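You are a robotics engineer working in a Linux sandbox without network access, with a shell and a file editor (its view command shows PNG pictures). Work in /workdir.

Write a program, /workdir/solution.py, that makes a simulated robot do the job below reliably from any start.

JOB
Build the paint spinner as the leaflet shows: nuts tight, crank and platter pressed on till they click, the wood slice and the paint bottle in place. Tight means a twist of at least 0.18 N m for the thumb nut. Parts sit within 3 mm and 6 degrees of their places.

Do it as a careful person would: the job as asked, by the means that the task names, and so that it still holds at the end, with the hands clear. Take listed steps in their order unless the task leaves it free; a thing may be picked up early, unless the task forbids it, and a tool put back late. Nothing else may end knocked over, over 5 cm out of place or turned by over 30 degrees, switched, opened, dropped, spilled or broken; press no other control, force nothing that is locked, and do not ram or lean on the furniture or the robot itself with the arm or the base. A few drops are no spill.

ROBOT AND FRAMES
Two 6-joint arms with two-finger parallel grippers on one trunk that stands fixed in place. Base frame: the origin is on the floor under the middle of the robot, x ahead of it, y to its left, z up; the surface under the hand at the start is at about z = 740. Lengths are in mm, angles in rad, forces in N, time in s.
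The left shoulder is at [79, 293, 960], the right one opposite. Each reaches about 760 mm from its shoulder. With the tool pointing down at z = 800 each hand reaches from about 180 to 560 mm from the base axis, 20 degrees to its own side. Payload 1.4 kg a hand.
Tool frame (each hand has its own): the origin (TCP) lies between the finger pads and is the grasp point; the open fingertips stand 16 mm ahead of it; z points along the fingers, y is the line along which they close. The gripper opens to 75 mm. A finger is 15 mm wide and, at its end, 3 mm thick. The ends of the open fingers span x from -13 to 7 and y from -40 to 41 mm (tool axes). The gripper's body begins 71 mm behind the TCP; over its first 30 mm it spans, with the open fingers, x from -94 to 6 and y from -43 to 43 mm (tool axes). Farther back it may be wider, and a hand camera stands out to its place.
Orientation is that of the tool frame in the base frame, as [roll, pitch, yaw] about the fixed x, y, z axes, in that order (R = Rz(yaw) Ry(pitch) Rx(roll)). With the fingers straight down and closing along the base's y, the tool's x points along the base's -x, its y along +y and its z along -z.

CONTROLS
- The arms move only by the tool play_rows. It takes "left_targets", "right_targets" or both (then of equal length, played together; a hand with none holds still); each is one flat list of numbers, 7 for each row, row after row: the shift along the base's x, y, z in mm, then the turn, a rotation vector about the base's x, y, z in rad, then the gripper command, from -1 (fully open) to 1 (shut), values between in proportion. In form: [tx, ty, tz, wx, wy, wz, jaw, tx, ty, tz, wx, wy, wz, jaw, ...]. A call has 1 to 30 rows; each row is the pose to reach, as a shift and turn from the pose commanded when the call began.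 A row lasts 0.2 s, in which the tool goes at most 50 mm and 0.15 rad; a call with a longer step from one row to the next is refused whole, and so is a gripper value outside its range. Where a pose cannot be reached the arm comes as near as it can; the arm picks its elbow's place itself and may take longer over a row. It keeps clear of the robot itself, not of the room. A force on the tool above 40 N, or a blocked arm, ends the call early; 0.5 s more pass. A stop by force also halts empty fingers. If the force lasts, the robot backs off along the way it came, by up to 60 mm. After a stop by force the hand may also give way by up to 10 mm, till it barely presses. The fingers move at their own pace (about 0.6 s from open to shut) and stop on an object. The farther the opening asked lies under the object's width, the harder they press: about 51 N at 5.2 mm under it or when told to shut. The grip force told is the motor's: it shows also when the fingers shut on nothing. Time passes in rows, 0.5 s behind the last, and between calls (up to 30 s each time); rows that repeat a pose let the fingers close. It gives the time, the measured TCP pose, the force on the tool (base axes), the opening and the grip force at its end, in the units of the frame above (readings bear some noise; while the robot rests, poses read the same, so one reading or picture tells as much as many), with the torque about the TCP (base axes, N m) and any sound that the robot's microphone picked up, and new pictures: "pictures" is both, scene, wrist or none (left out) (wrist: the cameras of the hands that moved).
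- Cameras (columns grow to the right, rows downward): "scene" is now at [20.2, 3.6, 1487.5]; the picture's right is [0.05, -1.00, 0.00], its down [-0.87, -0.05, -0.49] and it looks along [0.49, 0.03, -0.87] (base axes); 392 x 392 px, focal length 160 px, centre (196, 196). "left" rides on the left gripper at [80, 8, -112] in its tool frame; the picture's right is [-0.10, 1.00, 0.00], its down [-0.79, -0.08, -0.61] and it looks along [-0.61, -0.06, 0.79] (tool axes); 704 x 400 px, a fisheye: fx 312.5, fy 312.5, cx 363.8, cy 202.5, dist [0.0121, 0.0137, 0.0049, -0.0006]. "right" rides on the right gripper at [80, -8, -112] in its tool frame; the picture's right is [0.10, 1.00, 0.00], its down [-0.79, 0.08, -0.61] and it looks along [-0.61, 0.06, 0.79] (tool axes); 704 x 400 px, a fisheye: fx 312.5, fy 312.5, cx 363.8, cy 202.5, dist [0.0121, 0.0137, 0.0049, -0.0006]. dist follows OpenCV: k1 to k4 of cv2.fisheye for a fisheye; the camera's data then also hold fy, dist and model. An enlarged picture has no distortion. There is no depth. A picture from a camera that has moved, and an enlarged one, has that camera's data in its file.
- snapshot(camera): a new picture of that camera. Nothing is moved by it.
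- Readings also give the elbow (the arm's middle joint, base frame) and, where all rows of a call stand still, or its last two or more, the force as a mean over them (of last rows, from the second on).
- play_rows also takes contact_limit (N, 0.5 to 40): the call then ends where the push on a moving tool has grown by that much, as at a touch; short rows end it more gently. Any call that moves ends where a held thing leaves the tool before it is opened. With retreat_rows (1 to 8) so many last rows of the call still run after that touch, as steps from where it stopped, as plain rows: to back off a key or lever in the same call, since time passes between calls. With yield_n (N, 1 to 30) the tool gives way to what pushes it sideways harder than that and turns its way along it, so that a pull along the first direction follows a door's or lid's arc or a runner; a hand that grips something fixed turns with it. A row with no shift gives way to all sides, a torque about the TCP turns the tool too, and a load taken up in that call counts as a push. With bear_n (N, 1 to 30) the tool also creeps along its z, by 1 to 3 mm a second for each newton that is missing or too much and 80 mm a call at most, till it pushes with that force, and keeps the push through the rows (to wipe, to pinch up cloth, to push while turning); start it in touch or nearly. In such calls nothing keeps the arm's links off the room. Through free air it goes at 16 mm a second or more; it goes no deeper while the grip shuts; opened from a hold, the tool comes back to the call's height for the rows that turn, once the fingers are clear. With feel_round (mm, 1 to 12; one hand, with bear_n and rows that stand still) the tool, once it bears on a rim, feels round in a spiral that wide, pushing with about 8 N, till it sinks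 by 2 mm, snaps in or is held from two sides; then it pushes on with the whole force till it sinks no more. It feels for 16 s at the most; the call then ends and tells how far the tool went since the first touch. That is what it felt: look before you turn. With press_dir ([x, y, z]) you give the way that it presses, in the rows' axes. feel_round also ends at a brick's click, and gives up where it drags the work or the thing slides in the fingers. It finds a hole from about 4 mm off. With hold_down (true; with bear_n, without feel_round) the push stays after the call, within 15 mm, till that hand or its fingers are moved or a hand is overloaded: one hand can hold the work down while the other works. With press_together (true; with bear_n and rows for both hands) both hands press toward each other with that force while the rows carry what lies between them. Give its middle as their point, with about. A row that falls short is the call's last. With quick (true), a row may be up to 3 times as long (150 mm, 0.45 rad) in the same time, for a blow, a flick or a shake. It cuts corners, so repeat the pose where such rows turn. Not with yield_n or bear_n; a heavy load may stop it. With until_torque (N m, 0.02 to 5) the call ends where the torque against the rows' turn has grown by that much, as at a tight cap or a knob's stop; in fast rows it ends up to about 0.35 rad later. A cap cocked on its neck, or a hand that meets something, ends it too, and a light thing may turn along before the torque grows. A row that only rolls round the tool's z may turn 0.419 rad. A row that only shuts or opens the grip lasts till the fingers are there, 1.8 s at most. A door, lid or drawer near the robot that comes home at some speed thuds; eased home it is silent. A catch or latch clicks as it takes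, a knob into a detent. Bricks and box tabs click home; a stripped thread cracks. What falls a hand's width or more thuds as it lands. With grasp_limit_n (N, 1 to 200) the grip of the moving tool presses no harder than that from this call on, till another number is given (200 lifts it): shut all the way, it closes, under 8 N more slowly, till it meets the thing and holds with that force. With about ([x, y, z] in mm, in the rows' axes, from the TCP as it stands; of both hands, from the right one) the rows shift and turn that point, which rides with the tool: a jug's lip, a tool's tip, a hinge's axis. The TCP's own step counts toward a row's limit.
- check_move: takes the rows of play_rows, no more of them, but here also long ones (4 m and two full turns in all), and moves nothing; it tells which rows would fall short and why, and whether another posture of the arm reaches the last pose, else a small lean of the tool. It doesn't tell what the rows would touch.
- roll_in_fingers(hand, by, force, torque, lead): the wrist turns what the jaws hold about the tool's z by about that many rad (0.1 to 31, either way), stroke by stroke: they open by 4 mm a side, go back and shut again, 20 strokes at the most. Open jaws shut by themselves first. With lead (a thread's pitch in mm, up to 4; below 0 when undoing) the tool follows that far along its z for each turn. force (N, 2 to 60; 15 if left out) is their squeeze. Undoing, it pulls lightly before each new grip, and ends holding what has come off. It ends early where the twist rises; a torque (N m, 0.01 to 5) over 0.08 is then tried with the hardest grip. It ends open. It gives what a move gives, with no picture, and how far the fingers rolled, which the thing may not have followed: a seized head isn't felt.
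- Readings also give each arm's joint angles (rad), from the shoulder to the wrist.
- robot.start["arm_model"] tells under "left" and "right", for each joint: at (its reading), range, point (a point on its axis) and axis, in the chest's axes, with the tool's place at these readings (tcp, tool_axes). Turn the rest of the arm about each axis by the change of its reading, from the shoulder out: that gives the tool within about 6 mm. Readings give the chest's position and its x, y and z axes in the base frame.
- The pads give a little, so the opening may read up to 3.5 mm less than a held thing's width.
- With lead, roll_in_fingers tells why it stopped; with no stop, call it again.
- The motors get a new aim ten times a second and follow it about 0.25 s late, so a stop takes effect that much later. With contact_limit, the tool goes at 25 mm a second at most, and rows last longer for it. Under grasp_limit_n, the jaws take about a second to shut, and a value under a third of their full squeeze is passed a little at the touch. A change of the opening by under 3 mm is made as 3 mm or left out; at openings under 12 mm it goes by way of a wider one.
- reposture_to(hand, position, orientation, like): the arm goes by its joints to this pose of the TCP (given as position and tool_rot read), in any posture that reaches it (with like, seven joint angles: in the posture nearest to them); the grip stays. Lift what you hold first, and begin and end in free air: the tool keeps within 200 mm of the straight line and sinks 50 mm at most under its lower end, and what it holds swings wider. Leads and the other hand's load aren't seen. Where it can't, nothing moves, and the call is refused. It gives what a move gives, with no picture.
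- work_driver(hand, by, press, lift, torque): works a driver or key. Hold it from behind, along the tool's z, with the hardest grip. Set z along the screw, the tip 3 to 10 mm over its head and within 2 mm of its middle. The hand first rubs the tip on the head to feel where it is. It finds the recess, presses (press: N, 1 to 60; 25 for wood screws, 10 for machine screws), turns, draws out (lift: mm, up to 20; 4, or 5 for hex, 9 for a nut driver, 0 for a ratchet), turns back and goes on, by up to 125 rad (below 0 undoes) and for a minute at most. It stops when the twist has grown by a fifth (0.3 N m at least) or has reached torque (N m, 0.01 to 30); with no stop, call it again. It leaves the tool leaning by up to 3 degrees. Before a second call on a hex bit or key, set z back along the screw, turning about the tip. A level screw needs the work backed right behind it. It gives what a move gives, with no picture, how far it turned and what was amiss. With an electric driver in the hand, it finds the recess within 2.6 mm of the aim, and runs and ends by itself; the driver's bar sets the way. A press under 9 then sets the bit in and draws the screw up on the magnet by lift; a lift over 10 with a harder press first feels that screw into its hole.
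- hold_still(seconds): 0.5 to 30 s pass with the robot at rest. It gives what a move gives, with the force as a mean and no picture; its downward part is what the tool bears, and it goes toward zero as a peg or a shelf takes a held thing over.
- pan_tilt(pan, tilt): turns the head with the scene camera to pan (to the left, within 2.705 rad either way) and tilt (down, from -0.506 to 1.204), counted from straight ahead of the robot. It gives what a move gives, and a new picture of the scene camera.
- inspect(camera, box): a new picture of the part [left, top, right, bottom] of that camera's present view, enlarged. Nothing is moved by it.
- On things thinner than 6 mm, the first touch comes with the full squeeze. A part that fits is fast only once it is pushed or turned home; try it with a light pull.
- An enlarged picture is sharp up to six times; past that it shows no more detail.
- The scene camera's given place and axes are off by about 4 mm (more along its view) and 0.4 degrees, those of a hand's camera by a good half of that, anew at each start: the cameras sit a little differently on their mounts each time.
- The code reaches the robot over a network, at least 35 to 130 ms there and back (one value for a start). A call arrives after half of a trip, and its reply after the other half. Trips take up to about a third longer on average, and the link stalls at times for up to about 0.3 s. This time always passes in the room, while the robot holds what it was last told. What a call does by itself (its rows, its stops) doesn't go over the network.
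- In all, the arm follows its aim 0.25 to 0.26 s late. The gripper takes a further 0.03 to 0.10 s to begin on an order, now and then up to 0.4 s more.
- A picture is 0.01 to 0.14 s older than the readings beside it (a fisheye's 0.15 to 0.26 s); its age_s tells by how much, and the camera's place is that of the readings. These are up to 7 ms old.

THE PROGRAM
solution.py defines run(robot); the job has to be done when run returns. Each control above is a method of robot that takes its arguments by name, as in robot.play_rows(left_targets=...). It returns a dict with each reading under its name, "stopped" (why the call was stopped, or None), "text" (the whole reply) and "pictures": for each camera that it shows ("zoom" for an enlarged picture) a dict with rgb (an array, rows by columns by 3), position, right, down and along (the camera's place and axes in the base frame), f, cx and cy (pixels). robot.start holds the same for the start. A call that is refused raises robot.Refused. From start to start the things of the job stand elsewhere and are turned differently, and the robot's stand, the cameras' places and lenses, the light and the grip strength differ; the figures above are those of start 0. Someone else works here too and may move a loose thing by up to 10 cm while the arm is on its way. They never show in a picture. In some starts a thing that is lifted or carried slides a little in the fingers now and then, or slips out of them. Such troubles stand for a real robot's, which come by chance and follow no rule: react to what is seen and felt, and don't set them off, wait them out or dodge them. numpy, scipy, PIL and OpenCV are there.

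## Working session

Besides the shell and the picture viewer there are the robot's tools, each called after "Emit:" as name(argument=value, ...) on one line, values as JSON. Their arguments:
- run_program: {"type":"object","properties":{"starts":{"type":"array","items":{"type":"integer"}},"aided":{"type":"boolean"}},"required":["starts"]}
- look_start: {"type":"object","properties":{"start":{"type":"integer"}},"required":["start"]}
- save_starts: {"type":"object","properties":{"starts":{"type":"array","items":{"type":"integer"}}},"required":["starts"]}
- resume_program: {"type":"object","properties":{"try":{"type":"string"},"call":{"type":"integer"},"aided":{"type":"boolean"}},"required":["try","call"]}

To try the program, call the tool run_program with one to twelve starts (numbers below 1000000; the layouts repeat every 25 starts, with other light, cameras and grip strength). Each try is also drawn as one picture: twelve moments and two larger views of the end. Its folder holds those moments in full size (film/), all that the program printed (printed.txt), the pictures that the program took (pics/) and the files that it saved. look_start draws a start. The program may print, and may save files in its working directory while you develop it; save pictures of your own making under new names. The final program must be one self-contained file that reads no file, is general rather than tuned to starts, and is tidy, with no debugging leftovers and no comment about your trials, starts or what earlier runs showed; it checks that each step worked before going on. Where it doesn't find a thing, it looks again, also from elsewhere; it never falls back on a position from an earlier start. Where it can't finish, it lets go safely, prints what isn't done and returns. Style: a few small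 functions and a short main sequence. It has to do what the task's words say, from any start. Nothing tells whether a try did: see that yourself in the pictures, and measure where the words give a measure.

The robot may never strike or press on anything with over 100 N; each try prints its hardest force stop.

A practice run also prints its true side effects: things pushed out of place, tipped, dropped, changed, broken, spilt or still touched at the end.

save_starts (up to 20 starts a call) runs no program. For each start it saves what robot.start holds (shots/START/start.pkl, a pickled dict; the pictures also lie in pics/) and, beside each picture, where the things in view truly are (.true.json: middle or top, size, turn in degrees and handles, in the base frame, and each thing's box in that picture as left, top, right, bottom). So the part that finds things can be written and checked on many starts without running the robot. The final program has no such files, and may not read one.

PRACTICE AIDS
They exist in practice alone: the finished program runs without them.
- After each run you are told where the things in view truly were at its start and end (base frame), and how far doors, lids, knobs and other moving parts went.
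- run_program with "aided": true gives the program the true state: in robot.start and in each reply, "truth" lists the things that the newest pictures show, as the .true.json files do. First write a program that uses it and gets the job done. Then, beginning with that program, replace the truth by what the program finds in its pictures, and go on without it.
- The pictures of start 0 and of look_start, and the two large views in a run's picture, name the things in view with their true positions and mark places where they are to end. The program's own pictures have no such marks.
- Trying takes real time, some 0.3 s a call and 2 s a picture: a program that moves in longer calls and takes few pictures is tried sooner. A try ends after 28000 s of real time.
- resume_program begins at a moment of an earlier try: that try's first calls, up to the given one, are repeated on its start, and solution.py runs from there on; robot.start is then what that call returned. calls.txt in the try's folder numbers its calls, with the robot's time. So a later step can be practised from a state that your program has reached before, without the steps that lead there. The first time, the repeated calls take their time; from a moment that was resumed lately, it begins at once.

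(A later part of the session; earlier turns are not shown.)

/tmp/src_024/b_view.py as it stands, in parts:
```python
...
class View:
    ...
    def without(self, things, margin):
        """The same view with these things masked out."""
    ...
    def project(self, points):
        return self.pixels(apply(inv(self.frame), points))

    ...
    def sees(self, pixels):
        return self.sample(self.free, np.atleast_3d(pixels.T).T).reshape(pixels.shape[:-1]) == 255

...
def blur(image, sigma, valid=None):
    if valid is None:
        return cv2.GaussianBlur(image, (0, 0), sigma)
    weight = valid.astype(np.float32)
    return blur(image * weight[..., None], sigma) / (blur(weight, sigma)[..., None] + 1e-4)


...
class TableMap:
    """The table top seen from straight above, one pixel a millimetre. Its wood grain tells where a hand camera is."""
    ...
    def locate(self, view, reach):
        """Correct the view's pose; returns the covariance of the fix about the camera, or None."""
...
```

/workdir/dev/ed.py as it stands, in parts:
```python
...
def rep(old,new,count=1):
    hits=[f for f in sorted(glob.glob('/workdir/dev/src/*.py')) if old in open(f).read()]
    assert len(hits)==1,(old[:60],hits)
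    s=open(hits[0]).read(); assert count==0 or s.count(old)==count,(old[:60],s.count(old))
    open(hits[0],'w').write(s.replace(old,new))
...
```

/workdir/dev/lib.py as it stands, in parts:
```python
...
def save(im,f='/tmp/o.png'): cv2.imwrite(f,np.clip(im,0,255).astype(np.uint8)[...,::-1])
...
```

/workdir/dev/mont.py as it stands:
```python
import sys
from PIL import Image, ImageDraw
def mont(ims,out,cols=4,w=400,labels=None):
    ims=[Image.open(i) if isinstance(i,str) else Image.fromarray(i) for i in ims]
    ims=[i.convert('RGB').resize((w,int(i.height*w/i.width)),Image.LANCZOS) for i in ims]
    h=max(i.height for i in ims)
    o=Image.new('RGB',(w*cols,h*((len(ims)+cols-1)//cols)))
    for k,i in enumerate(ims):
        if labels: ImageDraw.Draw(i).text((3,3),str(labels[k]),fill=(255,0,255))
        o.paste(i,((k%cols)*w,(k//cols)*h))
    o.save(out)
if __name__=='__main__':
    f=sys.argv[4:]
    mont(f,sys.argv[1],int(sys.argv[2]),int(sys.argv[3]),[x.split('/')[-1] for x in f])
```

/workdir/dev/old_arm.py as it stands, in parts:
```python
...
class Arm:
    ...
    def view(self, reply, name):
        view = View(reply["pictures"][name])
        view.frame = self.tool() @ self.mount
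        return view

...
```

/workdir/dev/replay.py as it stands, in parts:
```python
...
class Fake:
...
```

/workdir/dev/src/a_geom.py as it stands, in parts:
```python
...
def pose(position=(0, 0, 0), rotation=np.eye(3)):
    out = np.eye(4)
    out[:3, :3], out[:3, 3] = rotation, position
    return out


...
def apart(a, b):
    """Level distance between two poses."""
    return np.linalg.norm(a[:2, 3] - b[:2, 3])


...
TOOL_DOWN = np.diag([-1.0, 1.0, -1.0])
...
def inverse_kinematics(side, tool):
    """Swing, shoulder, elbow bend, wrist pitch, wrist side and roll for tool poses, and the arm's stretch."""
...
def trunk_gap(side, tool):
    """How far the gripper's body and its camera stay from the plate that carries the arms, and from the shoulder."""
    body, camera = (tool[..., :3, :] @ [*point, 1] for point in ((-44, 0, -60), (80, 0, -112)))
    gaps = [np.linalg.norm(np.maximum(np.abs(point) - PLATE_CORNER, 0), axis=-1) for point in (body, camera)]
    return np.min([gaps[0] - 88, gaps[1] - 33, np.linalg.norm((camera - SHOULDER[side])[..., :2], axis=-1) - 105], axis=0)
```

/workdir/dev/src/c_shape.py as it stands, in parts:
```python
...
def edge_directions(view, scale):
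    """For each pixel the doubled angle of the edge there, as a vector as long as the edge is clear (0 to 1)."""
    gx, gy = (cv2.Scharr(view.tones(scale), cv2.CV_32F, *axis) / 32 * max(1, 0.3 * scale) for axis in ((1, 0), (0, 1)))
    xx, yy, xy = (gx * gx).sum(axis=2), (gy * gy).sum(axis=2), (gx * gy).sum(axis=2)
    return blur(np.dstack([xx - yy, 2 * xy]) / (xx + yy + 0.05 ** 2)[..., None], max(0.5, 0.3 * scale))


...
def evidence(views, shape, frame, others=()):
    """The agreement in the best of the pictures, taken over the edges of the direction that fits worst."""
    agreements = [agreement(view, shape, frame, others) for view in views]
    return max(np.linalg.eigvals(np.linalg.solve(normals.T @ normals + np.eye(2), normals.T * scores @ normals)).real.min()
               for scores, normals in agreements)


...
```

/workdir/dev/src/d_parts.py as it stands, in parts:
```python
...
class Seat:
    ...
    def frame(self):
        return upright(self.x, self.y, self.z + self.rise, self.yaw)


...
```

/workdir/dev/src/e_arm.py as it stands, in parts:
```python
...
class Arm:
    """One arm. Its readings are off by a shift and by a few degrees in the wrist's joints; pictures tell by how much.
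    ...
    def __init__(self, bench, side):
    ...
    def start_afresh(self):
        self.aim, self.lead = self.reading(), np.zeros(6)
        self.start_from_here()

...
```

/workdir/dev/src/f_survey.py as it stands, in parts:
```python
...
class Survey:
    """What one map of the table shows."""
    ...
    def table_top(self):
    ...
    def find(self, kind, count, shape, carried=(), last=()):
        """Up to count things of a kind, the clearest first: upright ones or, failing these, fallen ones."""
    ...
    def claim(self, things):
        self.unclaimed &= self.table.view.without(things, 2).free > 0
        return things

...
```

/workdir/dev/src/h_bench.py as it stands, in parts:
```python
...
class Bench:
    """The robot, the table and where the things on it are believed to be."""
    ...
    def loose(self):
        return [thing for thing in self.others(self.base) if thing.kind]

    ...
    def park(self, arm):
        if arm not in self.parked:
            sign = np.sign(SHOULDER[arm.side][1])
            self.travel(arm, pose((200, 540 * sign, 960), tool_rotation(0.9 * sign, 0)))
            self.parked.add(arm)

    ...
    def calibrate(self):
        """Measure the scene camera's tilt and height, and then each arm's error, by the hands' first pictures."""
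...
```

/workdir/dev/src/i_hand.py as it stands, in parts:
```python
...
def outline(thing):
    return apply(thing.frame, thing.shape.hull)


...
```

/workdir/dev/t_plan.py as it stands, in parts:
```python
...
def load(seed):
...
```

View /tmp/o.png

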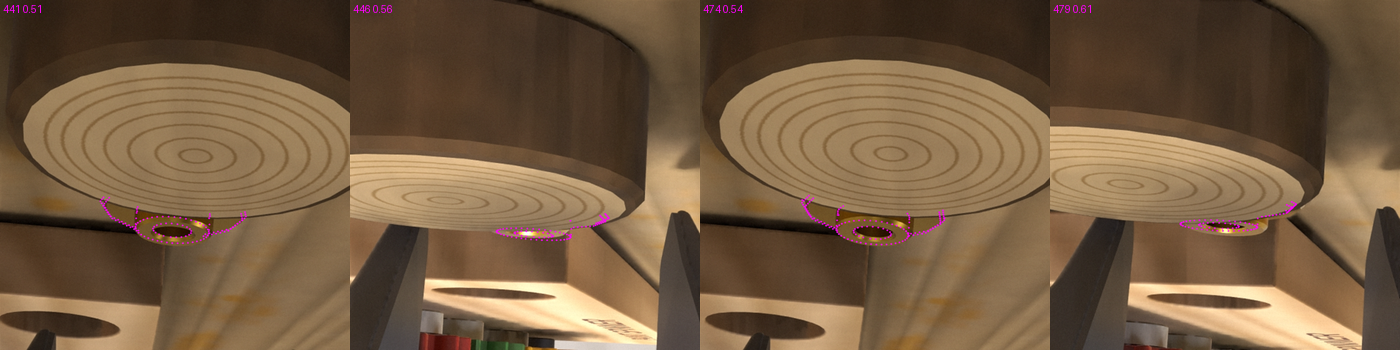

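```bash
cd /workdir; cat > dev/t_park.py <<'E'
exec(open('/workdir/dev/lib.py').read())
rng=np.random.default_rng(0)
class B:
    things=[]; parked=set()
    others=lambda s,t:[]
    travel=Bench.travel; park=Bench.park
worst=[]
for n in range(400):
    side=['left','right'][n%2]; sg=1 if side=='left' else -1
    p=np.array([rng.uniform(230,370),sg*rng.uniform(-60,500),rng.uniform(955,1040)])
    T=pose(p,TOOL_DOWN); j,s=inverse_kinematics(side,T)
    if j[3]>1.534 or s>510 or trunk_gap(side,T)<0: continue
    b=B(); b.parked=set(); a=Arm.__new__(Arm); a.bench=b; a.side=side; a.slip=np.zeros(3); a.twist=np.zeros(6); a.sag=np.zeros(6); a.held=None; a.opening=75
    b.state={side+'_position':p,side+'_tool_rot':Rotation.from_matrix(TOOL_DOWN).as_euler('xyz')}
    a.start_afresh(); got=[]
    a.play=lambda aims,**k: got.extend(aims)
    b.park(a)
    G=np.array(got); J,S=inverse_kinematics(side,G)
    way=np.linspace(p,[200,540*sg,960],200); dev=np.linalg.norm(G[:,None,:3,3]-way,axis=2).min(axis=1).max()
    worst.append((dev,J[3].max(),trunk_gap(side,G).min(),G[:,2,3].min(),*p))
W=np.array(worst); print(len(W)); print(W[np.argsort(-W[:,0])[:6]]); print(W[:,1].max(),W[:,2].min(),W[:,3].min())
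E
python dev/t_park.py; cat dev/src/b_view.py dev/src/f_survey.py; cat dev/devlog.py
```

```text
294
[[  29.3     1.35    4.72  958.73  231.31 -103.94  989.06]
 [  29.25    1.27    4.98  958.73  231.39  144.43  961.68]
 [  28.32    1.44    2.02  958.73  232.33  -32.39 1000.89]
 [  28.28    1.34    3.76  958.73  232.22 -147.76  983.42]
 [  28.25    1.34    0.91  958.73  231.97   -2.58  968.7 ]
 [  27.46    1.3     0.75  958.73  231.69  210.48  970.53]]
1.4748979318566384 0.6378881990601428 954.5781926051577


# ---------------------------------------------------------------- pictures

class View:
    """A picture with its lens and the camera's pose in the world."""

    def __init__(self, picture):
        self.rgb = np.ascontiguousarray(picture["rgb"])
        self.focal, self.centre = picture["f"], np.array([picture["cx"], picture["cy"]]) - 0.5
        self.dist = picture.get("dist")
        u, _, v = np.linalg.svd(np.array([picture["right"], picture["down"], picture["along"]], float).T)
        self.frame = pose(picture["position"], u @ v)
        self.free = np.full(self.rgb.shape[:2], 255, np.uint8)
        self.smoothed = {}

    def tones(self, scale):
        """The picture smoothed for its scale in pixels a millimetre, with contrast alike in light and shade."""
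        sigma = max(0.6, round(0.15 * scale, 1))
        if sigma not in self.smoothed:
            self.smoothed[sigma] = np.log(blur(self.rgb.astype(np.float32), sigma) + 25)
        return self.smoothed[sigma]

    def without(self, things, margin):
        """The same view with these things masked out."""
        view = copy.copy(self)
        view.free = self.free.copy()
        for thing in things:
            for layer in thing.shape.layers:
                view.hide(apply(thing.frame, layer.hull), margin)
        return view

    def nudged(self, step):
        view = copy.copy(self)
        view.frame = nudged(self.frame, step, self.frame[:3, 3])
        return view

    def pixels(self, local):
        """Pixels of points given in the camera's axes; points behind it land far outside."""
        if self.dist is None:
            return self.centre + self.focal * local[..., :2] / np.maximum(local[..., 2:], 1e-3)
        radius = np.linalg.norm(local[..., :2], axis=-1, keepdims=True) + 1e-9
        angle = np.arctan2(radius, local[..., 2:])
        bent = angle * np.polyval([*self.dist[::-1], 1], angle ** 2)
        return self.centre + self.focal * local[..., :2] * np.where(angle < 1.12, bent, 9) / radius

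    def project(self, points):
        return self.pixels(apply(inv(self.frame), points))

    def sample(self, image, pixels):
        return cv2.remap(image, np.clip(pixels, -9, 9999).astype(np.float32), None, cv2.INTER_LINEAR)

    def sees(self, pixels):
        return self.sample(self.free, np.atleast_3d(pixels.T).T).reshape(pixels.shape[:-1]) == 255

    def hide(self, points, margin=2):
        """Mark the convex outline of these world points as not to be used."""
        local = apply(inv(self.frame), points)
        pixels = self.pixels(local[local[:, 2] > 5])
        pixels = pixels[np.abs(pixels).max(axis=1) < 2500]
        if len(pixels) > 2:
            hull = cv2.convexHull(np.round(pixels).astype(np.int32))
            cv2.fillConvexPoly(self.free, hull, 0)
            cv2.polylines(self.free, [hull], True, 0, 2 * margin)


def blur(image, sigma, valid=None):
    if valid is None:
        return cv2.GaussianBlur(image, (0, 0), sigma)
    weight = valid.astype(np.float32)
    return blur(image * weight[..., None], sigma) / (blur(weight, sigma)[..., None] + 1e-4)


def grain(rgb, valid):
    """Fine brightness and colour pattern of a surface, free of shading and exposure."""
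    logs = np.log(rgb.astype(np.float32) + 10)
    logs = np.dstack([logs[..., 1], 2 * (logs[..., 0] - logs[..., 2])])
    return np.tanh((blur(logs, 0.9, valid) - blur(logs, 6, valid)) * 10) * valid[..., None]


def robust_step(jacobian, residual, scale, prior, offset):
    """Gauss-Newton step with Cauchy weights; prior holds the standard deviation of each unknown."""
    step = np.zeros(len(prior))
    for width in (4, 2, 1, 1, 1):
        miss = (residual - jacobian @ step).reshape(len(residual), -1)
        weight = 1 / (1 + (miss ** 2).sum(axis=1) / (width * scale) ** 2)
        rows = (jacobian.T * np.sqrt(weight) / scale).T.reshape(-1, len(prior))
        wanted = (residual.T * np.sqrt(weight) / scale).T.ravel()
        normal = rows.T @ rows + np.diag(1 / prior ** 2)
        step = np.linalg.solve(normal, rows.T @ wanted - offset / prior ** 2)
    return step, weight, np.linalg.inv(normal)


def nudged(frame, step, pivot):
    """The frame after a small shift and a turn about the pivot."""
    return pose(pivot + step[:3], rot(step[3:])) @ pose(-pivot) @ frame


def motion_jacobian(points, pivot):
    """How points move with the six numbers that nudged() takes."""
    turn = np.cross(np.eye(3), (points - pivot)[:, None, :]).transpose(0, 2, 1)
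    return np.concatenate([np.broadcast_to(np.eye(3), turn.shape), turn], axis=2)


def table_jacobian(places, eye):
    """How the table points that a camera sees move when it is nudged."""
    rays = places - eye
    level = np.broadcast_to(np.eye(2), (len(rays), 2, 2))
    return np.concatenate([level, -(rays[:, :2] / rays[:, 2:])[..., None]], axis=2) @ motion_jacobian(places, eye)


class TableMap:
    """The table top seen from straight above, one pixel a millimetre. Its wood grain tells where a hand camera is."""

    ORIGIN, SHAPE, HALF = np.array([100, -760]), (800, 1520), 14

    def __init__(self, views):
        rows, columns = np.indices(self.SHAPE, np.float32)
        self.grid = np.dstack([rows + self.ORIGIN[0], columns + self.ORIGIN[1], 0 * rows + TABLE_Z]).astype(np.float32)
        self.eye = views[0].frame[:3, 3]
        self.rgb, self.seen = np.zeros(self.grid.shape, np.float32), np.zeros(self.SHAPE, bool)
        for view in views:
            self.paste(view)
        cy, cx = self.eye[:2] - self.ORIGIN + 0.5
        self.view = View({"rgb": self.rgb, "f": self.eye[2] - TABLE_Z, "cx": cx, "cy": cy, "position": self.eye,
                          "right": (0, 1, 0), "down": (1, 0, 0), "along": (0, 0, -1)})
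        self.view.free = self.seen * np.uint8(255)
        self.grain = self.usable = None

    def paste(self, view):
        pixels = view.project(self.grid)
        rgb, inside = view.sample(view.rgb, pixels).astype(np.float32), view.sees(pixels)
        shared = inside & self.seen
        if shared.sum() > 200:
            rgb *= np.median((self.rgb[shared] + 1) / (rgb[shared] + 1), axis=0)
        new = inside & ~self.seen
        self.rgb[new], self.seen[new] = rgb[new], True

    def cell(self, points):
        return np.clip(np.round(np.asarray(points)[..., :2] - self.ORIGIN).astype(int), 0, np.array(self.SHAPE) - 1)

    def learn_grain(self, bare):
        self.usable, self.grain = bare, grain(self.rgb, bare)

    def matches(self, view, reach):
        """Patches of the picture found again on the map: their places, shifts and how sharply these are fixed."""
        eye, half = view.frame[:3, 3], self.HALF
        span = min(420.0, 3.5 * (eye[2] - TABLE_Z))
        edge = half + reach
        low = np.maximum(self.cell(eye - span), edge)
        high = np.minimum(self.cell(eye + span), np.array(self.SHAPE) - edge - 1)
        area = np.s_[low[0]:high[0], low[1]:high[1]]
        grid = self.grid[area]
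        pixels = view.project(grid)
        valid = view.sees(pixels) & (np.linalg.norm(grid[..., :2] - eye[:2], axis=2) < span)
        flat = grain(view.sample(blur(view.rgb, max(0.3, 0.4 * view.focal / (1.5 * (eye[2] - TABLE_Z)))), pixels), valid)
        whole = cv2.blur((valid & self.usable[area]).astype(np.float32), (2 * half + 1,) * 2, borderType=cv2.BORDER_CONSTANT)
        stride = max(8, int(np.sqrt((whole > 0.9).sum() / (150 if reach > 6 else 350))))
        found = []
        for i, j in np.argwhere(whole[half:-half:stride, half:-half:stride] > 0.9) * stride + half:
            row, column = low + (i, j)
            score = cv2.matchTemplate(self.grain[row - edge:row + edge + 1, column - edge:column + edge + 1],
                                      flat[i - half:i + half + 1, j - half:j + half + 1], cv2.TM_CCORR_NORMED)
            a, b = np.unravel_index(score.argmax(), score.shape)
            if score[a, b] < 0.6 or min(a, b) == 0 or max(a, b) == 2 * reach:
                continue
            s = score[a - 1:a + 2, b - 1:b + 2].astype(float)
            cross = (s[0, 2] + s[2, 0] - s[0, 0] - s[2, 2]) / 4
            curve = np.array([[2 * s[1, 1] - s[0, 1] - s[2, 1], cross], [cross, 2 * s[1, 1] - s[1, 0] - s[1, 2]]])
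            if np.linalg.eigvalsh(curve)[0] > 0.002:
                fine = np.linalg.solve(curve, [(s[2, 1] - s[0, 1]) / 2, (s[1, 2] - s[1, 0]) / 2]).clip(-1, 1)
                sharp = np.linalg.cholesky(curve / (1.02 - s[1, 1]) / 2).T
                found.append((grid[i, j], np.array([a, b]) - reach + fine, sharp))
        return [np.array(column, float) for column in zip(*found)]

    def locate(self, view, reach):
        """Correct the view's pose; returns the covariance of the fix about the camera, or None."""
        start, offset = view.frame, np.zeros(6)
        prior = np.array([3, 3, 3, 0.02, 0.02, 0.02]) * reach / 6
        for window in [w for w in (30, 12, 5) if w <= reach] + [2]:
            found = self.matches(view, window)
            if not found or len(found[0]) < 12:
                break
            places, shifts, sharp = found
            if window > 5:
                _, agree = cv2.findHomography(places[:, :2], places[:, :2] + shifts, cv2.RANSAC, 2.0)
                if agree is None or agree.sum() < 12:
                    break
                places, shifts, sharp = (column[agree.ravel() > 0] for column in found)
            eye = view.frame[:3, 3]
            step, weight, spread = robust_step(sharp @ table_jacobian(places, eye), (sharp @ shifts[..., None])[..., 0],
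                                               0.1 * window + 0.1, prior, offset)
            view.frame, offset = nudged(view.frame, step, eye), offset + step
            if window == 2 and (weight > 0.5).sum() >= 12:
                self.quality = (weight > 0.5).sum(), len(weight)  # dbg
                return spread
        view.frame = start
        return None

    def tilt_error(self, views):
        """The turn of the scene camera that makes the map agree with these located hand pictures."""
        rows, misses = [], []
        for k, view in enumerate(views):
            places, shifts, sharp = self.matches(view, 3)
            row = np.zeros((len(places), 2, 2 + 6 * len(views)))
            row[..., :2] = -table_jacobian(places, self.eye)[..., 3:5]
            row[..., 2 + 6 * k:8 + 6 * k] = table_jacobian(places, view.frame[:3, 3])
            rows.append(sharp @ row)
            misses.append((sharp @ shifts[..., None])[..., 0])
        prior = np.r_[0.01, 0.01, [10, 10, 10, 0.03, 0.03, 0.03] * len(views)]
        return robust_step(np.vstack(rows), np.vstack(misses), 0.3, prior, 0 * prior)[0][:2]


# ---------------------------------------------------------------- finding the parts on the table

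CLEAR = 1.35    # score of a sighting that leaves no doubt


def colour_gap(logs):
    """Brightness and two colour differences, weighted by how steady each is."""
    return np.stack([logs[..., 1] / 1.5, logs[..., 0] - logs[..., 1], logs[..., 1] - logs[..., 2]], axis=-1)


def disc(radius):
    return cv2.getStructuringElement(cv2.MORPH_ELLIPSE, (2 * radius + 1,) * 2)


class Survey:
    """What one map of the table shows."""

    COARSE = 3

    def __init__(self, table):
        self.table, self.directions = table, edge_directions(table.view, 1.0)
        self.logs = np.log(blur(table.rgb, 0.8) + 10)
        self.wood = np.median(self.logs[300:600, 400:1100], axis=(0, 1)) + 0 * self.logs
        for _ in range(2):
            small = blur(self.logs[::8, ::8].copy(), 10, self.wooden()[::8, ::8])
            self.wood = cv2.resize(small, self.logs.shape[1::-1])
        self.top = self.table_top()
        self.unclaimed = self.top.copy()

    def wooden(self):
        light, red, yellow = np.moveaxis(colour_gap(self.logs - self.wood), -1, 0)
        return (light > -0.27) & (light < 0.2) & (np.abs(red) < 0.15) & (yellow > -0.1) & (yellow < 0.6) & self.table.seen

    def table_top(self):
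        wood = cv2.morphologyEx(self.wooden().astype(np.uint8), cv2.MORPH_CLOSE, disc(4))
        _, labels, stats, _ = cv2.connectedComponentsWithStats(cv2.morphologyEx(wood, cv2.MORPH_OPEN, disc(12)))
        wood = labels == 1 + stats[1:, cv2.CC_STAT_AREA].argmax()
        rows, columns = (np.flatnonzero(count > 0.4 * count.max()) for count in (wood.sum(axis=1), wood.sum(axis=0)))
        top = np.zeros_like(wood)
        top[rows[0]:, columns[0]:columns[-1]] = True
        return top & self.table.seen

    def likeness(self, tint):
        """How near each pixel comes to a colour, give or take some gloss on a strong one."""
        gaps, gloss = [], 25 * np.ptp(tint)
        for extra in (-gloss, 0, gloss):
            expected = np.log(np.clip(np.exp(self.wood + np.float32(tint)) + extra, 15, 265), dtype=np.float32)
            gaps.append((colour_gap(self.logs - expected) ** 2).sum(axis=2))
        return np.exp(-np.min(gaps, axis=0) / np.float32(0.05 ** 2 + 0.2 * (colour_gap(np.array(tint)) ** 2).sum()))

    def candidates(self, kind, carried):
        """Poses at which the map has a patch of the kind's size, in its colour or those of the kinds that it carries."""
        layers, step = kind.shape.layers[:None if kind.fallen else 1], self.COARSE
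        like = np.max([self.likeness(shown.tint) for shown in {kind, *carried}], axis=0)
        like = cv2.blur(like * self.unclaimed, (step, step))[::step, ::step]
        half = int(kind.shape.radius / step) + 4
        turns = np.arange(0, 2 * np.pi, 5 * DEG) if kind.symmetry in (1, 2) else [0.0]
        scores = []
        for turn in turns:
            inside = np.zeros((2 * half + 1,) * 2, np.float32)
            for layer in layers:
                outline = (layer.loops[0] @ rot(-UP * turn)[:2, :2])[:, ::-1] / step + half
                cv2.fillPoly(inside, [np.int32(outline * 8)], 1, shift=3)
            around = cv2.dilate(inside, disc(3)) - inside
            scores.append(cv2.filter2D(like, -1, inside / inside.sum() - 0.7 * around / around.sum()))
        best, which = np.max(scores, axis=0), np.argmax(scores, axis=0)
        while best.max() > 0.06:
            row, column = np.unravel_index(best.argmax(), best.shape)
            ray = self.table.grid[row * step, column * step] - self.table.eye
            x, y, _ = self.table.eye + ray * (1 + 0.7 * layers[0].high / ray[2])
            yield upright(x, y, TABLE_Z, turns[which[row, column]]), best[row, column]
            cv2.circle(best, (int(column), int(row)), half - 2, 0, -1)

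    def sightings(self, kind, shape, carried, last):
        """Where the map shows this shape, and how clearly. The last poses, where given, are tried first."""
        step, turns = 2.5 / shape.radius, all_turns(kind)
        if kind in (BASE, COVER, CRANK):
            span = 22 if carried else 13 if kind is CRANK else 6
            turns = [flip + turn * step for flip in (0, np.pi) for turn in range(-span, span + 1)]
        patches = itertools.islice(self.candidates(kind, carried), 25)
        for frame, colour in itertools.chain([(frame, None) for frame in last], patches):
            scope = (8, np.arange(-2, 3) * step) if colour is None else (32 if carried else 9, turns)
            score, frame = search(self.table.view, shape, frame, *scope, directions=self.directions)
            frame, share = refine([self.table.view], shape, frame, ON_TABLE)
            if kind.fallen or min(score, share) > 0.35:
                yield score + share + 0.5 * (colour or 0) + (kind is BASE and score > 0.45), Thing(kind, frame, shape)

    def find(self, kind, count, shape, carried=(), last=()):
        """Up to count things of a kind, the clearest first: upright ones or, failing these, fallen ones."""
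        found = []
        for way, least in (kind, 0), *((fall, 1.2) for fall in kind.falls):
            clear = [thing for score, thing in found if score > CLEAR]
            self.claim(clear)
            for entry in self.sightings(way, way.shape if way.fallen else shape, carried, last) if len(clear) < count else ():
                note("   sighting", way.name, kind.falls.index(way), entry[1].frame[:2, 3], entry[0]) if way.fallen and entry[0] > 1.1 else 0  # dbg
                found += [entry] * int(entry[0] > least)
                found = [(score, thing) for score, thing in found
                         if not any(more > score and apart(other.frame, thing.frame) < shape.radius for more, other in found)]
                if sum(score > CLEAR for score, _ in found) >= count:
                    break
        return self.claim([thing for _, thing in sorted(found, key=lambda entry: -entry[0])[:count]])

    def claim(self, things):
        self.unclaimed &= self.table.view.without(things, 2).free > 0
        return things

    def leaflet(self):
        """The leaflet at the back of the table as a wall, unless it stands beyond the map."""
        light, _, yellow = np.moveaxis(colour_gap(self.logs - self.wood), -1, 0)
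        paper = (light > 0.05) & (yellow < -0.17) & self.unclaimed & (cv2.erode(np.uint8(self.top), disc(15)) > 0)
        paper = cv2.morphologyEx(np.uint8(paper), cv2.MORPH_CLOSE, disc(5))
        count, labels, stats, _ = cv2.connectedComponentsWithStats(cv2.morphologyEx(paper, cv2.MORPH_OPEN, disc(2)))
        wide = [k for k in range(1, count) if stats[k, cv2.CC_STAT_WIDTH] > 140]
        if not wide:
            return []
        points = np.argwhere(np.isin(labels, wide)) + self.table.ORIGIN
        outline = cv2.convexHull(np.int32(np.vstack([points, points + (60, 0)])))[:, 0].astype(float)
        self.unclaimed &= cv2.fillConvexPoly(np.ones_like(paper), np.int32(outline - self.table.ORIGIN)[:, ::-1], 0) > 0
        middle = outline.mean(axis=0)
        return [Thing(None, upright(*middle, TABLE_Z), Shape(Layer(0, 300, outline - middle)))]


def turns_of(kind):
    """Turns to try for a thing whose yaw matters only through its teeth."""
    return np.arange(-3, 3) / 6 * 2 * np.pi / kind.symmetry if kind.symmetry > 2 else [0.0]


def all_turns(kind):
    return np.arange(0, 2 * np.pi / kind.symmetry, 2.5 / kind.shape.radius) if kind.symmetry in (1, 2) else turns_of(kind)


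# ==== development only
import pickle as _pickle, time as _time, traceback as _tb, os as _os
np.set_printoptions(precision=1, suppress=True, linewidth=170)
NOTES, SHOTS = [], []


def note(*a):
    line = " ".join("%.2f" % x if isinstance(x, float) else str(x) for x in a).replace("np.int64", "")
    open("notes.txt", "a").write("%4d %s\n" % (len(LOGGED.log) - 1, line))


def shot(views, shape, frame, others, share):
    out = []
    for v in views:
        p, _ = shape.edges(frame, v, others, 1.0)
        out.append((v.call, v.frame, np.float32(v.project(apply(frame, p)))))
    SHOTS.append((out, frame, share))


def checkpoint(bench, steps):
    bench.call("hold_still", seconds=0.5)
    arms = [{k: v for k, v in vars(a).items() if k not in ("bench", "first_view", "misses", "pinch", "held", "last_grip")} for a in bench.arms]
    import copy as _c
    NOTES.append(_c.deepcopy(dict(arms=arms, parked=[a in bench.parked for a in bench.arms], scene_error=bench.scene_error, yaws=[s.yaw for s in steps], rises=[s.rise for s in steps],
                                  done=len(bench.mounted), key=_key(bench.state), call=len(LOGGED.log) - 1 + OFFSET[0])))
    note("CHECKPOINT", len(bench.mounted), "resume call", len(LOGGED.log) - 1 + OFFSET[0])


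def final_pictures(bench):
    try: bench.survey()
    except Failure as e: note("FINAL SURVEY", e)


def _key(state):
    return np.r_[state["left_position"], state["right_position"], state["left_tool_rot"], state["right_tool_rot"], state["time_s"] / 20]


RESUME, OFFSET = False, [0]
CKPT = globals().get('CKPT', ['/workdir/runs/*/ckpt.pkl'])


def resumed(robot):
    import glob
    found = [c for f in glob.glob(CKPT[0]) for c in _pickle.load(open(f, "rb"))]
    found = [c for c in found if len(CKPT) < 2 or c["done"] == CKPT[1]]
    c = min(found, key=lambda c: np.abs(c["key"] - _key(robot.start)).sum())
    OFFSET[0] = c["call"]
    note("RESUMED", c["done"], np.abs(c["key"] - _key(robot.start)).sum())
    bench, steps = Bench.__new__(Bench), leaflet_steps()
    bench.robot, bench.state, bench.arms = robot, robot.start, []
    for d in c["arms"]:
        a = Arm.__new__(Arm); vars(a).update(d); a.bench = bench; a.misses = Counter(); a.pinch = a.held = a.last_grip = None; bench.arms.append(a)
    bench.base, bench.things, bench.mounted, bench.scene_error = Thing(BASE, np.eye(4), BASE.shape), [], [], c["scene_error"]
    bench.parked = {a for a, p in zip(bench.arms, c["parked"]) if p}
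    bench.clicked, bench.steps, bench.doubtful, bench.dropped = False, steps, None, set()
    for s, y in zip(steps, c["yaws"]): s.yaw = y
    for s, y in zip(steps[:c["done"]], c.get("rises", [0] * 20)): s.rise = y
    for a in bench.arms: a.sag = a.sag * (np.abs(a.sag).max() < 0.009)
    for s in steps[:c["done"]]: bench.count_in(None, s)
    bench.things = [Thing(BASE, upright(450, 0, TABLE_Z), Shape(Layer(0, 100, circle(400))))]
    if np.abs(c["key"] - _key(robot.start)).sum() > 5:
        bench.parked = set()
        for a in bench.arms: a.start_afresh(); a.opening = 75
    bench.survey()
    return bench


class _Logged:
    def __init__(self, robot):
        self._robot, self.start, self.Refused = robot, robot.start, robot.Refused
        self.log = [("start", {}, self._strip(robot.start), 0)]

    def _strip(self, r):
        r = dict(r)
        r["pictures"] = {k: {a: b for a, b in p.items() if a != "rgb"} for k, p in r.get("pictures", {}).items()}
        return r

    def __getattr__(self, name):
        def call(**k):
            try:
                r = getattr(self._robot, name)(**k)
            except self.Refused as e:
                self.log.append((name, k, {"refused": str(e)}, _time.time()))
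                raise
            self.log.append((name, k, self._strip(r), _time.time()))
            odd = [l for l in r["text"].split("\n") if ("out of reach" in l or not l.startswith(("time_s", "left", "right", "chest", "head", "taken", "truth", "stops so far"))) and name not in ("inspect", "snapshot", "pan_tilt")]
            if odd: note("  TEXT", " | ".join(odd)[:400])
            return r
        return call


_run = run


def run(robot):
    global LOGGED, RESUME
    RESUME = robot.start["time_s"] > 5
    LOGGED = _Logged(robot)
    t = _time.time()
    try:
        _run(LOGGED)
    except Exception:
        print(_tb.format_exc()[-700:]); note(_tb.format_exc())
    finally:
        _pickle.dump((LOGGED.log, NOTES), open("log.pkl", "wb"))
        _pickle.dump(NOTES, open("ckpt.pkl", "wb"))
        _pickle.dump(SHOTS, open("shots.pkl", "wb"))
        import resource; print("real time %.0f, cpu %.0f, rss %d" % (_time.time() - t, _time.process_time(), resource.getrusage(0).ru_maxrss >> 10))
```

```bash
cd /workdir; cat > /tmp/e.py <<'E'
exec(open('dev/ed.py').read())
rep("""    def __init__(self, table):
        self.table, self.directions = table, edge_directions(table.view, 1.0)
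        self.logs = np.log(blur(table.rgb, 0.8) + 10)
        self.wood = np.median(self.logs[300:600, 400:1100], axis=(0, 1)) + 0 * self.logs
""","""    def __init__(self, table, top=None):
        self.table, self.directions = table, edge_directions(table.view, 1.0)
        self.logs = np.log(blur(table.rgb, 0.8) + 10)
        self.wood = np.median(self.logs[self.MIDDLE][table.seen[self.MIDDLE]], axis=0) + 0 * self.logs
""")
rep("    COARSE = 3\n","    COARSE, MIDDLE = 3, np.s_[300:600, 400:1100]\n")
rep("        self.top = self.table_top()\n","        self.top = self.table_top() if top is None else top & table.seen\n")
E
python /tmp/e.py; cat dev/ed.py; python - <<'E'
import json
print(json.dumps(json.load(open('/workdir/shots/0/pics/000_scene.true.json')))[:1500])
E
cat dev/sv.py | head -40; ls runs | tr '\n' ' '
```

```text
import glob
def rep(old,new,count=1):
    hits=[f for f in sorted(glob.glob('/workdir/dev/src/*.py')) if old in open(f).read()]
    assert len(hits)==1,(old[:60],hits)
    s=open(hits[0]).read(); assert count==0 or s.count(old)==count,(old[:60],s.count(old))
    open(hits[0],'w').write(s.replace(old,new))
def redef(start,end,new):
    hits=[f for f in sorted(glob.glob('/workdir/dev/src/*.py')) if start in open(f).read()]
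    assert len(hits)==1,(start,hits)
    s=open(hits[0]).read(); a=s.index(start); b=s.index(end,a+1) if end else len(s)
    open(hits[0],'w').write(s[:a]+new+s[b:])
{"time_s": 0.0, "things": [{"name": "spinner base", "centre": [520.0, 37.0, 770.0], "size": [280.0, 134.0, 61.0], "yaw": 61.0, "tilt": 0, "foot_top_z": [740.0, 801.0], "box": [167, 162, 219, 203]}, {"name": "thick washer", "centre": [249.0, 21.0, 744.0], "size": [22.0, 22.0, 8.0], "yaw": 109.0, "tilt": 0, "foot_top_z": [740.0, 748.0]}, {"name": "large gear", "centre": [464.0, 450.0, 759.0], "size": [90.0, 90.0, 38.0], "yaw": -47.0, "tilt": 0, "foot_top_z": [740.0, 778.0], "box": [110, 180, 127, 195]}, {"name": "thick washer", "centre": [631.0, 250.0, 744.0], "size": [22.0, 22.0, 8.0], "yaw": -103.0, "tilt": 0, "foot_top_z": [740.0, 748.0]}, {"name": "medium gear", "centre": [490.0, 245.0, 750.0], "size": [54.0, 55.0, 21.0], "yaw": -15.0, "tilt": 0, "foot_top_z": [740.0, 761.0], "box": [151, 181, 162, 190]}, {"name": "thick washer", "centre": [662.0, 420.0, 744.0], "size": [22.0, 22.0, 8.0], "yaw": 92.0, "tilt": 0, "foot_top_z": [740.0, 748.0]}, {"name": "small gear", "centre": [319.0, 221.0, 759.0], "size": [41.0, 39.0, 38.0], "yaw": -11.0, "tilt": 0, "foot_top_z": [740.0, 778.0], "box": [151, 210, 159, 218]}, {"name": "spacer sleeve", "centre": [245.0, 187.0, 751.0], "size": [18.0, 18.0, 22.0], "yaw": 36.0, "tilt": 0, "foot_top_z": [740.0, 762.0]}, {"name": "spacer sleeve", "centre": [390.0, 352.0, 751.0], "size": [18.0, 18.0, 22.0], "yaw": -115.0, "tilt": 0, "foot_top_z": [740.0, 762.0]}, {"name": "gear cover", "centre": [327.0, 42.0, 746.0], "size": [272.0, 42.0, 12.0], "y
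exec(open('dev/lib.py').read())
def surveys(F):
    R=[]
    for i,e in enumerate(F.log):
        if e[0]=='pan_tilt': R.append([])
        if e[0]=='inspect' and e[1]['camera']=='scene': R[-1].append(i)
    return R
def bench_at(run,k):
    F=Fake(run); R=surveys(F); C=F.notes; c=[c for c in C if c['call']<R[k][0]]
    B=Bench.__new__(Bench); B.scene_error=C[0]['scene_error']; B.mounted=[]; B.doubtful=None; B.base=Thing(BASE,np.eye(4),BASE.shape); B.things=[]
    steps=B.steps=leaflet_steps()
    if c:
        c=c[-1]; n=c['done']+(k==-1 and 'is built' in open(run+'/printed.txt').read())
        for s,y,r in zip(steps[:n],c['yaws'],c['rises']): s.yaw,s.rise=y,r; B.count_in(None,s)
    return B,[View(F.pic(i)) for i in R[k]]
002_start1 003_start1 005_start4 006_start29 006_start4 007_start4 008_start4 009_start16 009_start3 010_start5 011_start5 012_start1 012_start5 013_start1 013_start5 014_start5 015_start1 015_start13 015_start20 015_start5 016_start20 017_start20 018_start100 018_start103 018_start106 018_start107 018_start109 018_start110 018_start112 018_start115 019_start14 019_start17 019_start2 019_start8 020_start126 020_start127 020_start129 020_start130 020_start133 020_start136 020_start139 020_start142 020_start147 020_start149 021_start17 021_start8 022_start1 022_start2 023_start155 023_start157 023_start158 023_start163 023_start166 023_start167 023_start168 023_start169 023_start170 023_start171 023_start173 023_start174 024_start175 024_start176 024_start177 024_start178 024_start179 024_start181 024_start184 024_start185 024_start187 024_start189 024_start197 024_start198 025_start0 025_start6 026_start0 027_start0 028_start197 029_start163 030_start200 030_start201 030_start202 030_start203 030_start204 030_start205 030_start206 030_start207 030_start208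 030_start209 030_start210 030_start211 
```

```bash
cd /workdir; cat > dev/t_round.py <<'E'
exec(open('/workdir/dev/lib.py').read())
run=sys.argv[1]
F=Fake(run); B=Bench(F); B.calibrate()
views=[]
for arm in B.arms:
    v=arm.first_view.without(B.things,4)
    if B.table.locate(v,30) is not None:
        w=copy.copy(arm.first_view); w.frame=v.frame; views.append(w)
maps=[TableMap([v]) for v in views]
if len(sys.argv)>2: save(np.vstack([m.rgb for m in maps]))
for t in B.loose():
    out=[]
    for m in maps:
        s=Survey(m,B.top); s.claim(B.others(t))
        f=s.find(t.kind,1,t.kind.shape)
        vis=m.view.sees(m.view.project(outline(t))).mean()
        if f:
            sc=evidence([m.view],f[0].shape,f[0].frame)
            out.append('vis %.1f d %5.1f ev %.2f%s'%(vis,apart(f[0].frame,t.frame),sc,' FALLEN'*f[0].kind.fallen))
        else: out.append('vis %.1f -              '%vis)
    print(run[-3:],'%-13s'%t.kind.name,t.frame[:2,3].round(),' | '.join(out))
E
nproc; for r in 200 201 203 204; do python dev/t_round.py runs/030_start$r $([ $r = 200 ] && echo x) > /tmp/r$r.txt 2>&1 & done; wait; cat /tmp/r20[0134].txt
```

```text
2
Still running in the background as job /tmp/bash_jobs.1000/f5d8c846a3ec (pid 12501).
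```

View /tmp/o.png

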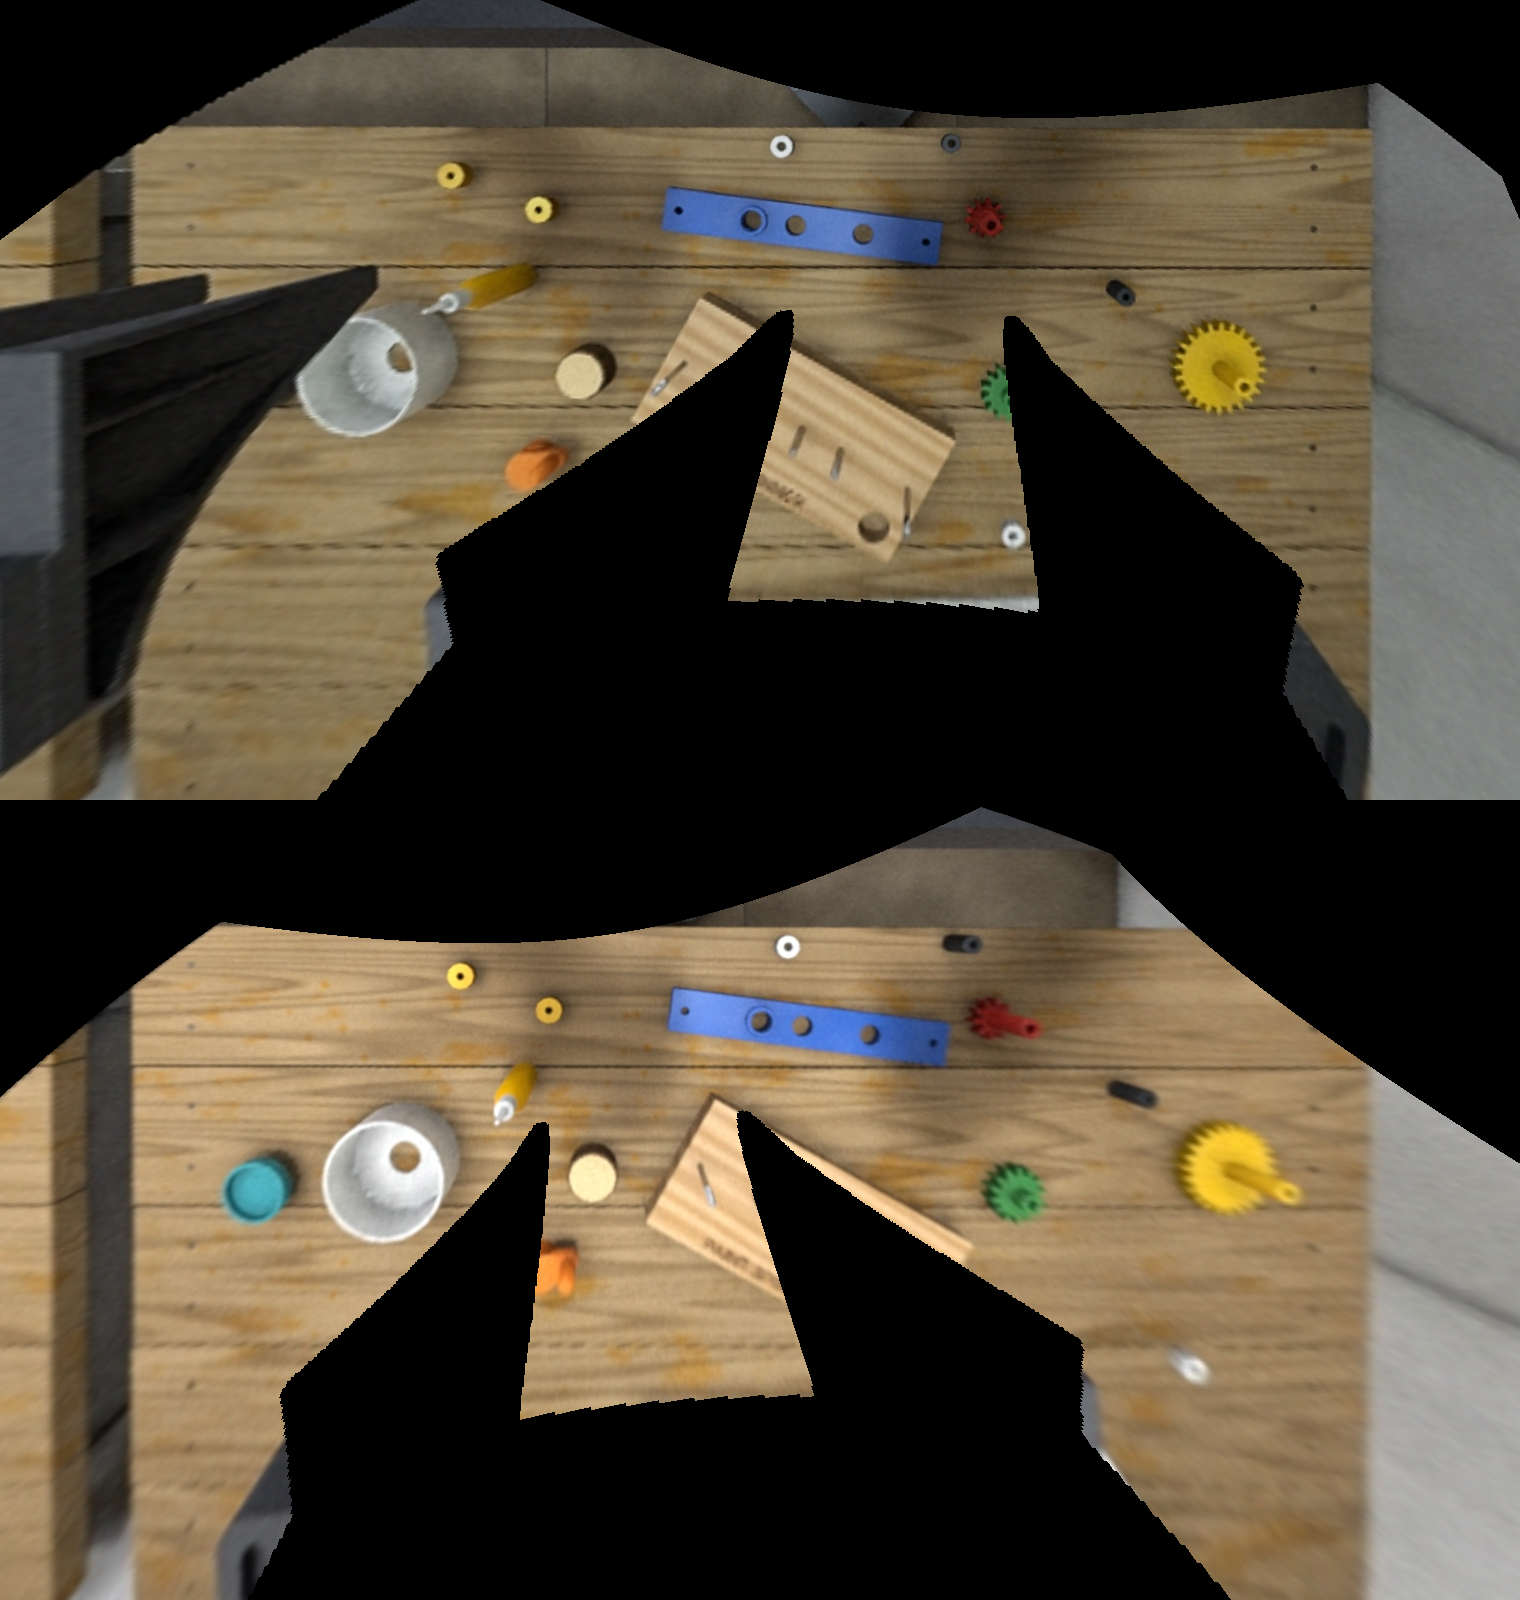

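```bash
sleep 120; cat /tmp/r20[0134].txt; ps aux | grep t_round | head -5
```

```text
200 splash guard  [ 454. -353.] vis 1.0 -               | vis 1.0 -              
200 cover         [324.  44.] vis 1.0 d   0.3 ev 0.74 | vis 1.0 d   0.2 ev 0.74
200 large gear    [462. 452.] vis 1.0 d   0.6 ev 0.49 | vis 1.0 -              
200 platter       [ 476. -485.] vis 1.0 -               | vis 1.0 d   0.7 ev 0.68
200 medium gear   [488. 247.] vis 0.5 -               | vis 1.0 -              
200 wood slice    [ 466. -167.] vis 1.0 d   0.3 ev 0.76 | vis 1.0 d   0.6 ev 0.74
200 small gear    [316. 224.] vis 1.0 d   0.1 ev 0.34 | vis 1.0 d   0.3 ev 0.37
200 crank         [ 555. -218.] vis 1.0 d   0.6 ev 0.42 | vis 0.9 -              
200 paint bottle  [ 375. -236.] vis 1.0 d   0.4 ev 0.41 | vis 1.0 d   0.2 ev 0.50
200 thumb nut     [ 274. -294.] vis 1.0 d   0.3 ev 0.79 | vis 1.0 d   0.2 ev 0.75
200 thumb nut     [ 307. -209.] vis 1.0 d   0.4 ev 0.80 | vis 1.0 d   0.2 ev 0.77
200 washer        [659. 421.] vis 0.0 d 753.0 ev -0.25 FALLEN | vis 1.0 d   0.4 ev 0.35
200 washer        [246.  24.] vis 1.0 d   0.3 ev 0.87 | vis 1.0 d   0.7 ev 0.80
200 washer        [628. 251.] vis 1.0 d   0.2 ev 0.73 | vis 0.0 d 122.6 ev 0.00 FALLEN
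200 sleeve        [388. 354.] vis 1.0 d   0.1 ev 0.83 | vis 1.0 d   1.1 ev 0.56
200 sleeve        [243. 189.] vis 1.0 d 792.1 ev -0.37 FALLEN | vis 1.0 d   0.8 ev 0.74
201 splash guard  [ 537. -235.] vis 1.0 -               | vis 1.0 -              
201 cover         [366.  68.] vis 1.0 d   0.8 ev 0.68 | vis 1.0 d   0.6 ev 0.68
201 large gear    [537. 324.] vis 0.6 -               | vis 1.0 -              
201 platter       [636. -15.] vis 1.0 d   2.1 ev 0.54 | vis 0.0 -              
201 medium gear   [424. 330.] vis 0.6 d   0.5 ev 0.44 | vis 1.0 d   0.6 ev 0.27
201 wood slice    [ 328. -122.] vis 1.0 d   0.9 ev 0.76 | vis 1.0 d   0.8 ev 0.78
201 small gear    [270. 105.] vis 1.0 d   0.5 ev 0.49 | vis 1.0 d   0.2 ev 0.56
201 crank         [ 282. -450.] vis 0.0 -               | vis 1.0 d   0.5 ev 0.48
201 paint bottle  [ 415. -374.] vis 0.1 -               | vis 1.0 d   2.0 ev 0.34
201 thumb nut     [ 287. -253.] vis 0.0 d 831.7 ev -0.24 FALLEN | vis 1.0 d   0.3 ev 0.86
201 thumb nut     [ 499. -454.] vis 1.0 d 1064.1 ev -0.24 FALLEN | vis 1.0 d   0.3 ev 0.56
201 washer        [582. 226.] vis 0.0 d 471.6 ev -0.12 FALLEN | vis 1.0 d   0.2 ev 0.63
201 washer        [281. 233.] vis 1.0 d   0.2 ev 0.80 | vis 1.0 d   0.8 ev 0.76
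201 washer        [280.  40.] vis 1.0 d   0.4 ev 0.78 | vis 1.0 d   0.4 ev 0.81
201 sleeve        [345. 275.] vis 1.0 d   0.3 ev 0.79 | vis 1.0 d   0.1 ev 0.69
201 sleeve        [627.  76.] vis 0.8 d   1.2 ev 0.44 | vis 0.0 d 247.3 ev 0.02 FALLEN
203 splash guard  [ 662. -275.] vis 1.0 -               | vis 0.0 -              
203 cover         [446. -21.] vis 1.0 d   0.6 ev 0.61 | vis 0.9 d   0.6 ev 0.69
203 large gear    [680. 265.] vis 0.0 -               | vis 1.0 -              
203 platter       [ 521. -297.] vis 1.0 d   1.7 ev 0.50 | vis 0.3 -              
203 medium gear   [570. 169.] vis 0.1 -               | vis 1.0 d   1.0 ev 0.20
203 wood slice    [ 545. -503.] vis 1.0 d   7.8 ev 0.45 | vis 1.0 d   0.6 ev 0.75
203 small gear    [540. 291.] vis 0.0 -               | vis 1.0 d   0.8 ev 0.14
203 crank         [ 446. -398.] vis 0.6 -               | vis 1.0 d   0.7 ev 0.51
203 paint bottle  [ 447. -310.] vis 1.0 d  28.3 ev 0.17 FALLEN | vis 0.0 -              
203 thumb nut     [ 592. -406.] vis 1.0 -               | vis 0.9 d   0.8 ev 0.59
203 thumb nut     [ 606. -518.] vis 1.0 -               | vis 0.7 d   8.1 ev 0.34
203 washer        [566. 389.] vis 1.0 d   0.6 ev 0.71 | vis 1.0 d   0.6 ev 0.36
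203 washer        [720. 347.] vis 0.0 d 649.0 ev -0.33 FALLEN | vis 1.0 d  29.2 ev 0.01 FALLEN
203 washer        [506. 164.] vis 1.0 d   0.5 ev 0.67 | vis 1.0 d   1.0 ev 0.57
203 sleeve        [413. 242.] vis 1.0 d   0.9 ev 0.77 | vis 1.0 d   0.3 ev 0.58
203 sleeve        [674. 187.] vis 0.0 d 497.9 ev 0.06 FALLEN | vis 1.0 d   0.4 ev 0.30
204 splash guard  [ 633. -365.] vis 1.0 -               | vis 0.2 -              
204 cover         [374.  17.] vis 1.0 d   0.3 ev 0.73 | vis 1.0 d   0.6 ev 0.67
204 large gear    [601. 295.] vis 0.0 -               | vis 1.0 -              
204 platter       [ 480. -219.] vis 1.0 d   1.4 ev 0.57 | vis 0.0 -              
204 medium gear   [667.  -3.] vis 1.0 d   1.0 ev 0.29 | vis 0.3 -              
204 wood slice    [ 646. -148.] vis 1.0 d   1.1 ev 0.71 | vis 0.0 -              
204 small gear    [314. 344.] vis 1.0 d   0.4 ev 0.50 | vis 0.0 -              
204 crank         [ 337. -221.] vis 1.0 -               | vis 1.0 d   0.8 ev 0.51
204 paint bottle  [ 454. -292.] vis 1.0 d   2.5 ev 0.24 | vis 0.0 -              
204 thumb nut     [ 415. -418.] vis 0.7 -               | vis 1.0 d   0.1 ev 0.68
204 thumb nut     [ 482. -434.] vis 1.0 -               | vis 1.0 d   0.7 ev 0.64
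204 washer        [434. 376.] vis 0.0 d 717.0 ev -0.09 FALLEN | vis 1.0 d   0.9 ev 0.40
204 washer        [542. 445.] vis 1.0 d   0.6 ev 0.71 | vis 1.0 d   0.8 ev 0.30
204 washer        [302.  85.] vis 1.0 d   0.5 ev 0.81 | vis 1.0 d   0.4 ev 0.76
204 sleeve        [456. 292.] vis 1.0 d   0.4 ev 0.80 | vis 1.0 d   0.6 ev 0.47
204 sleeve        [512. 345.] vis 0.0 d 342.6 ev 0.13 FALLEN | vis 1.0 d   1.4 ev 0.37
agent    12549  0.0  0.0   4320  2648 ?        S    22:38   0:00 grep t_round
```

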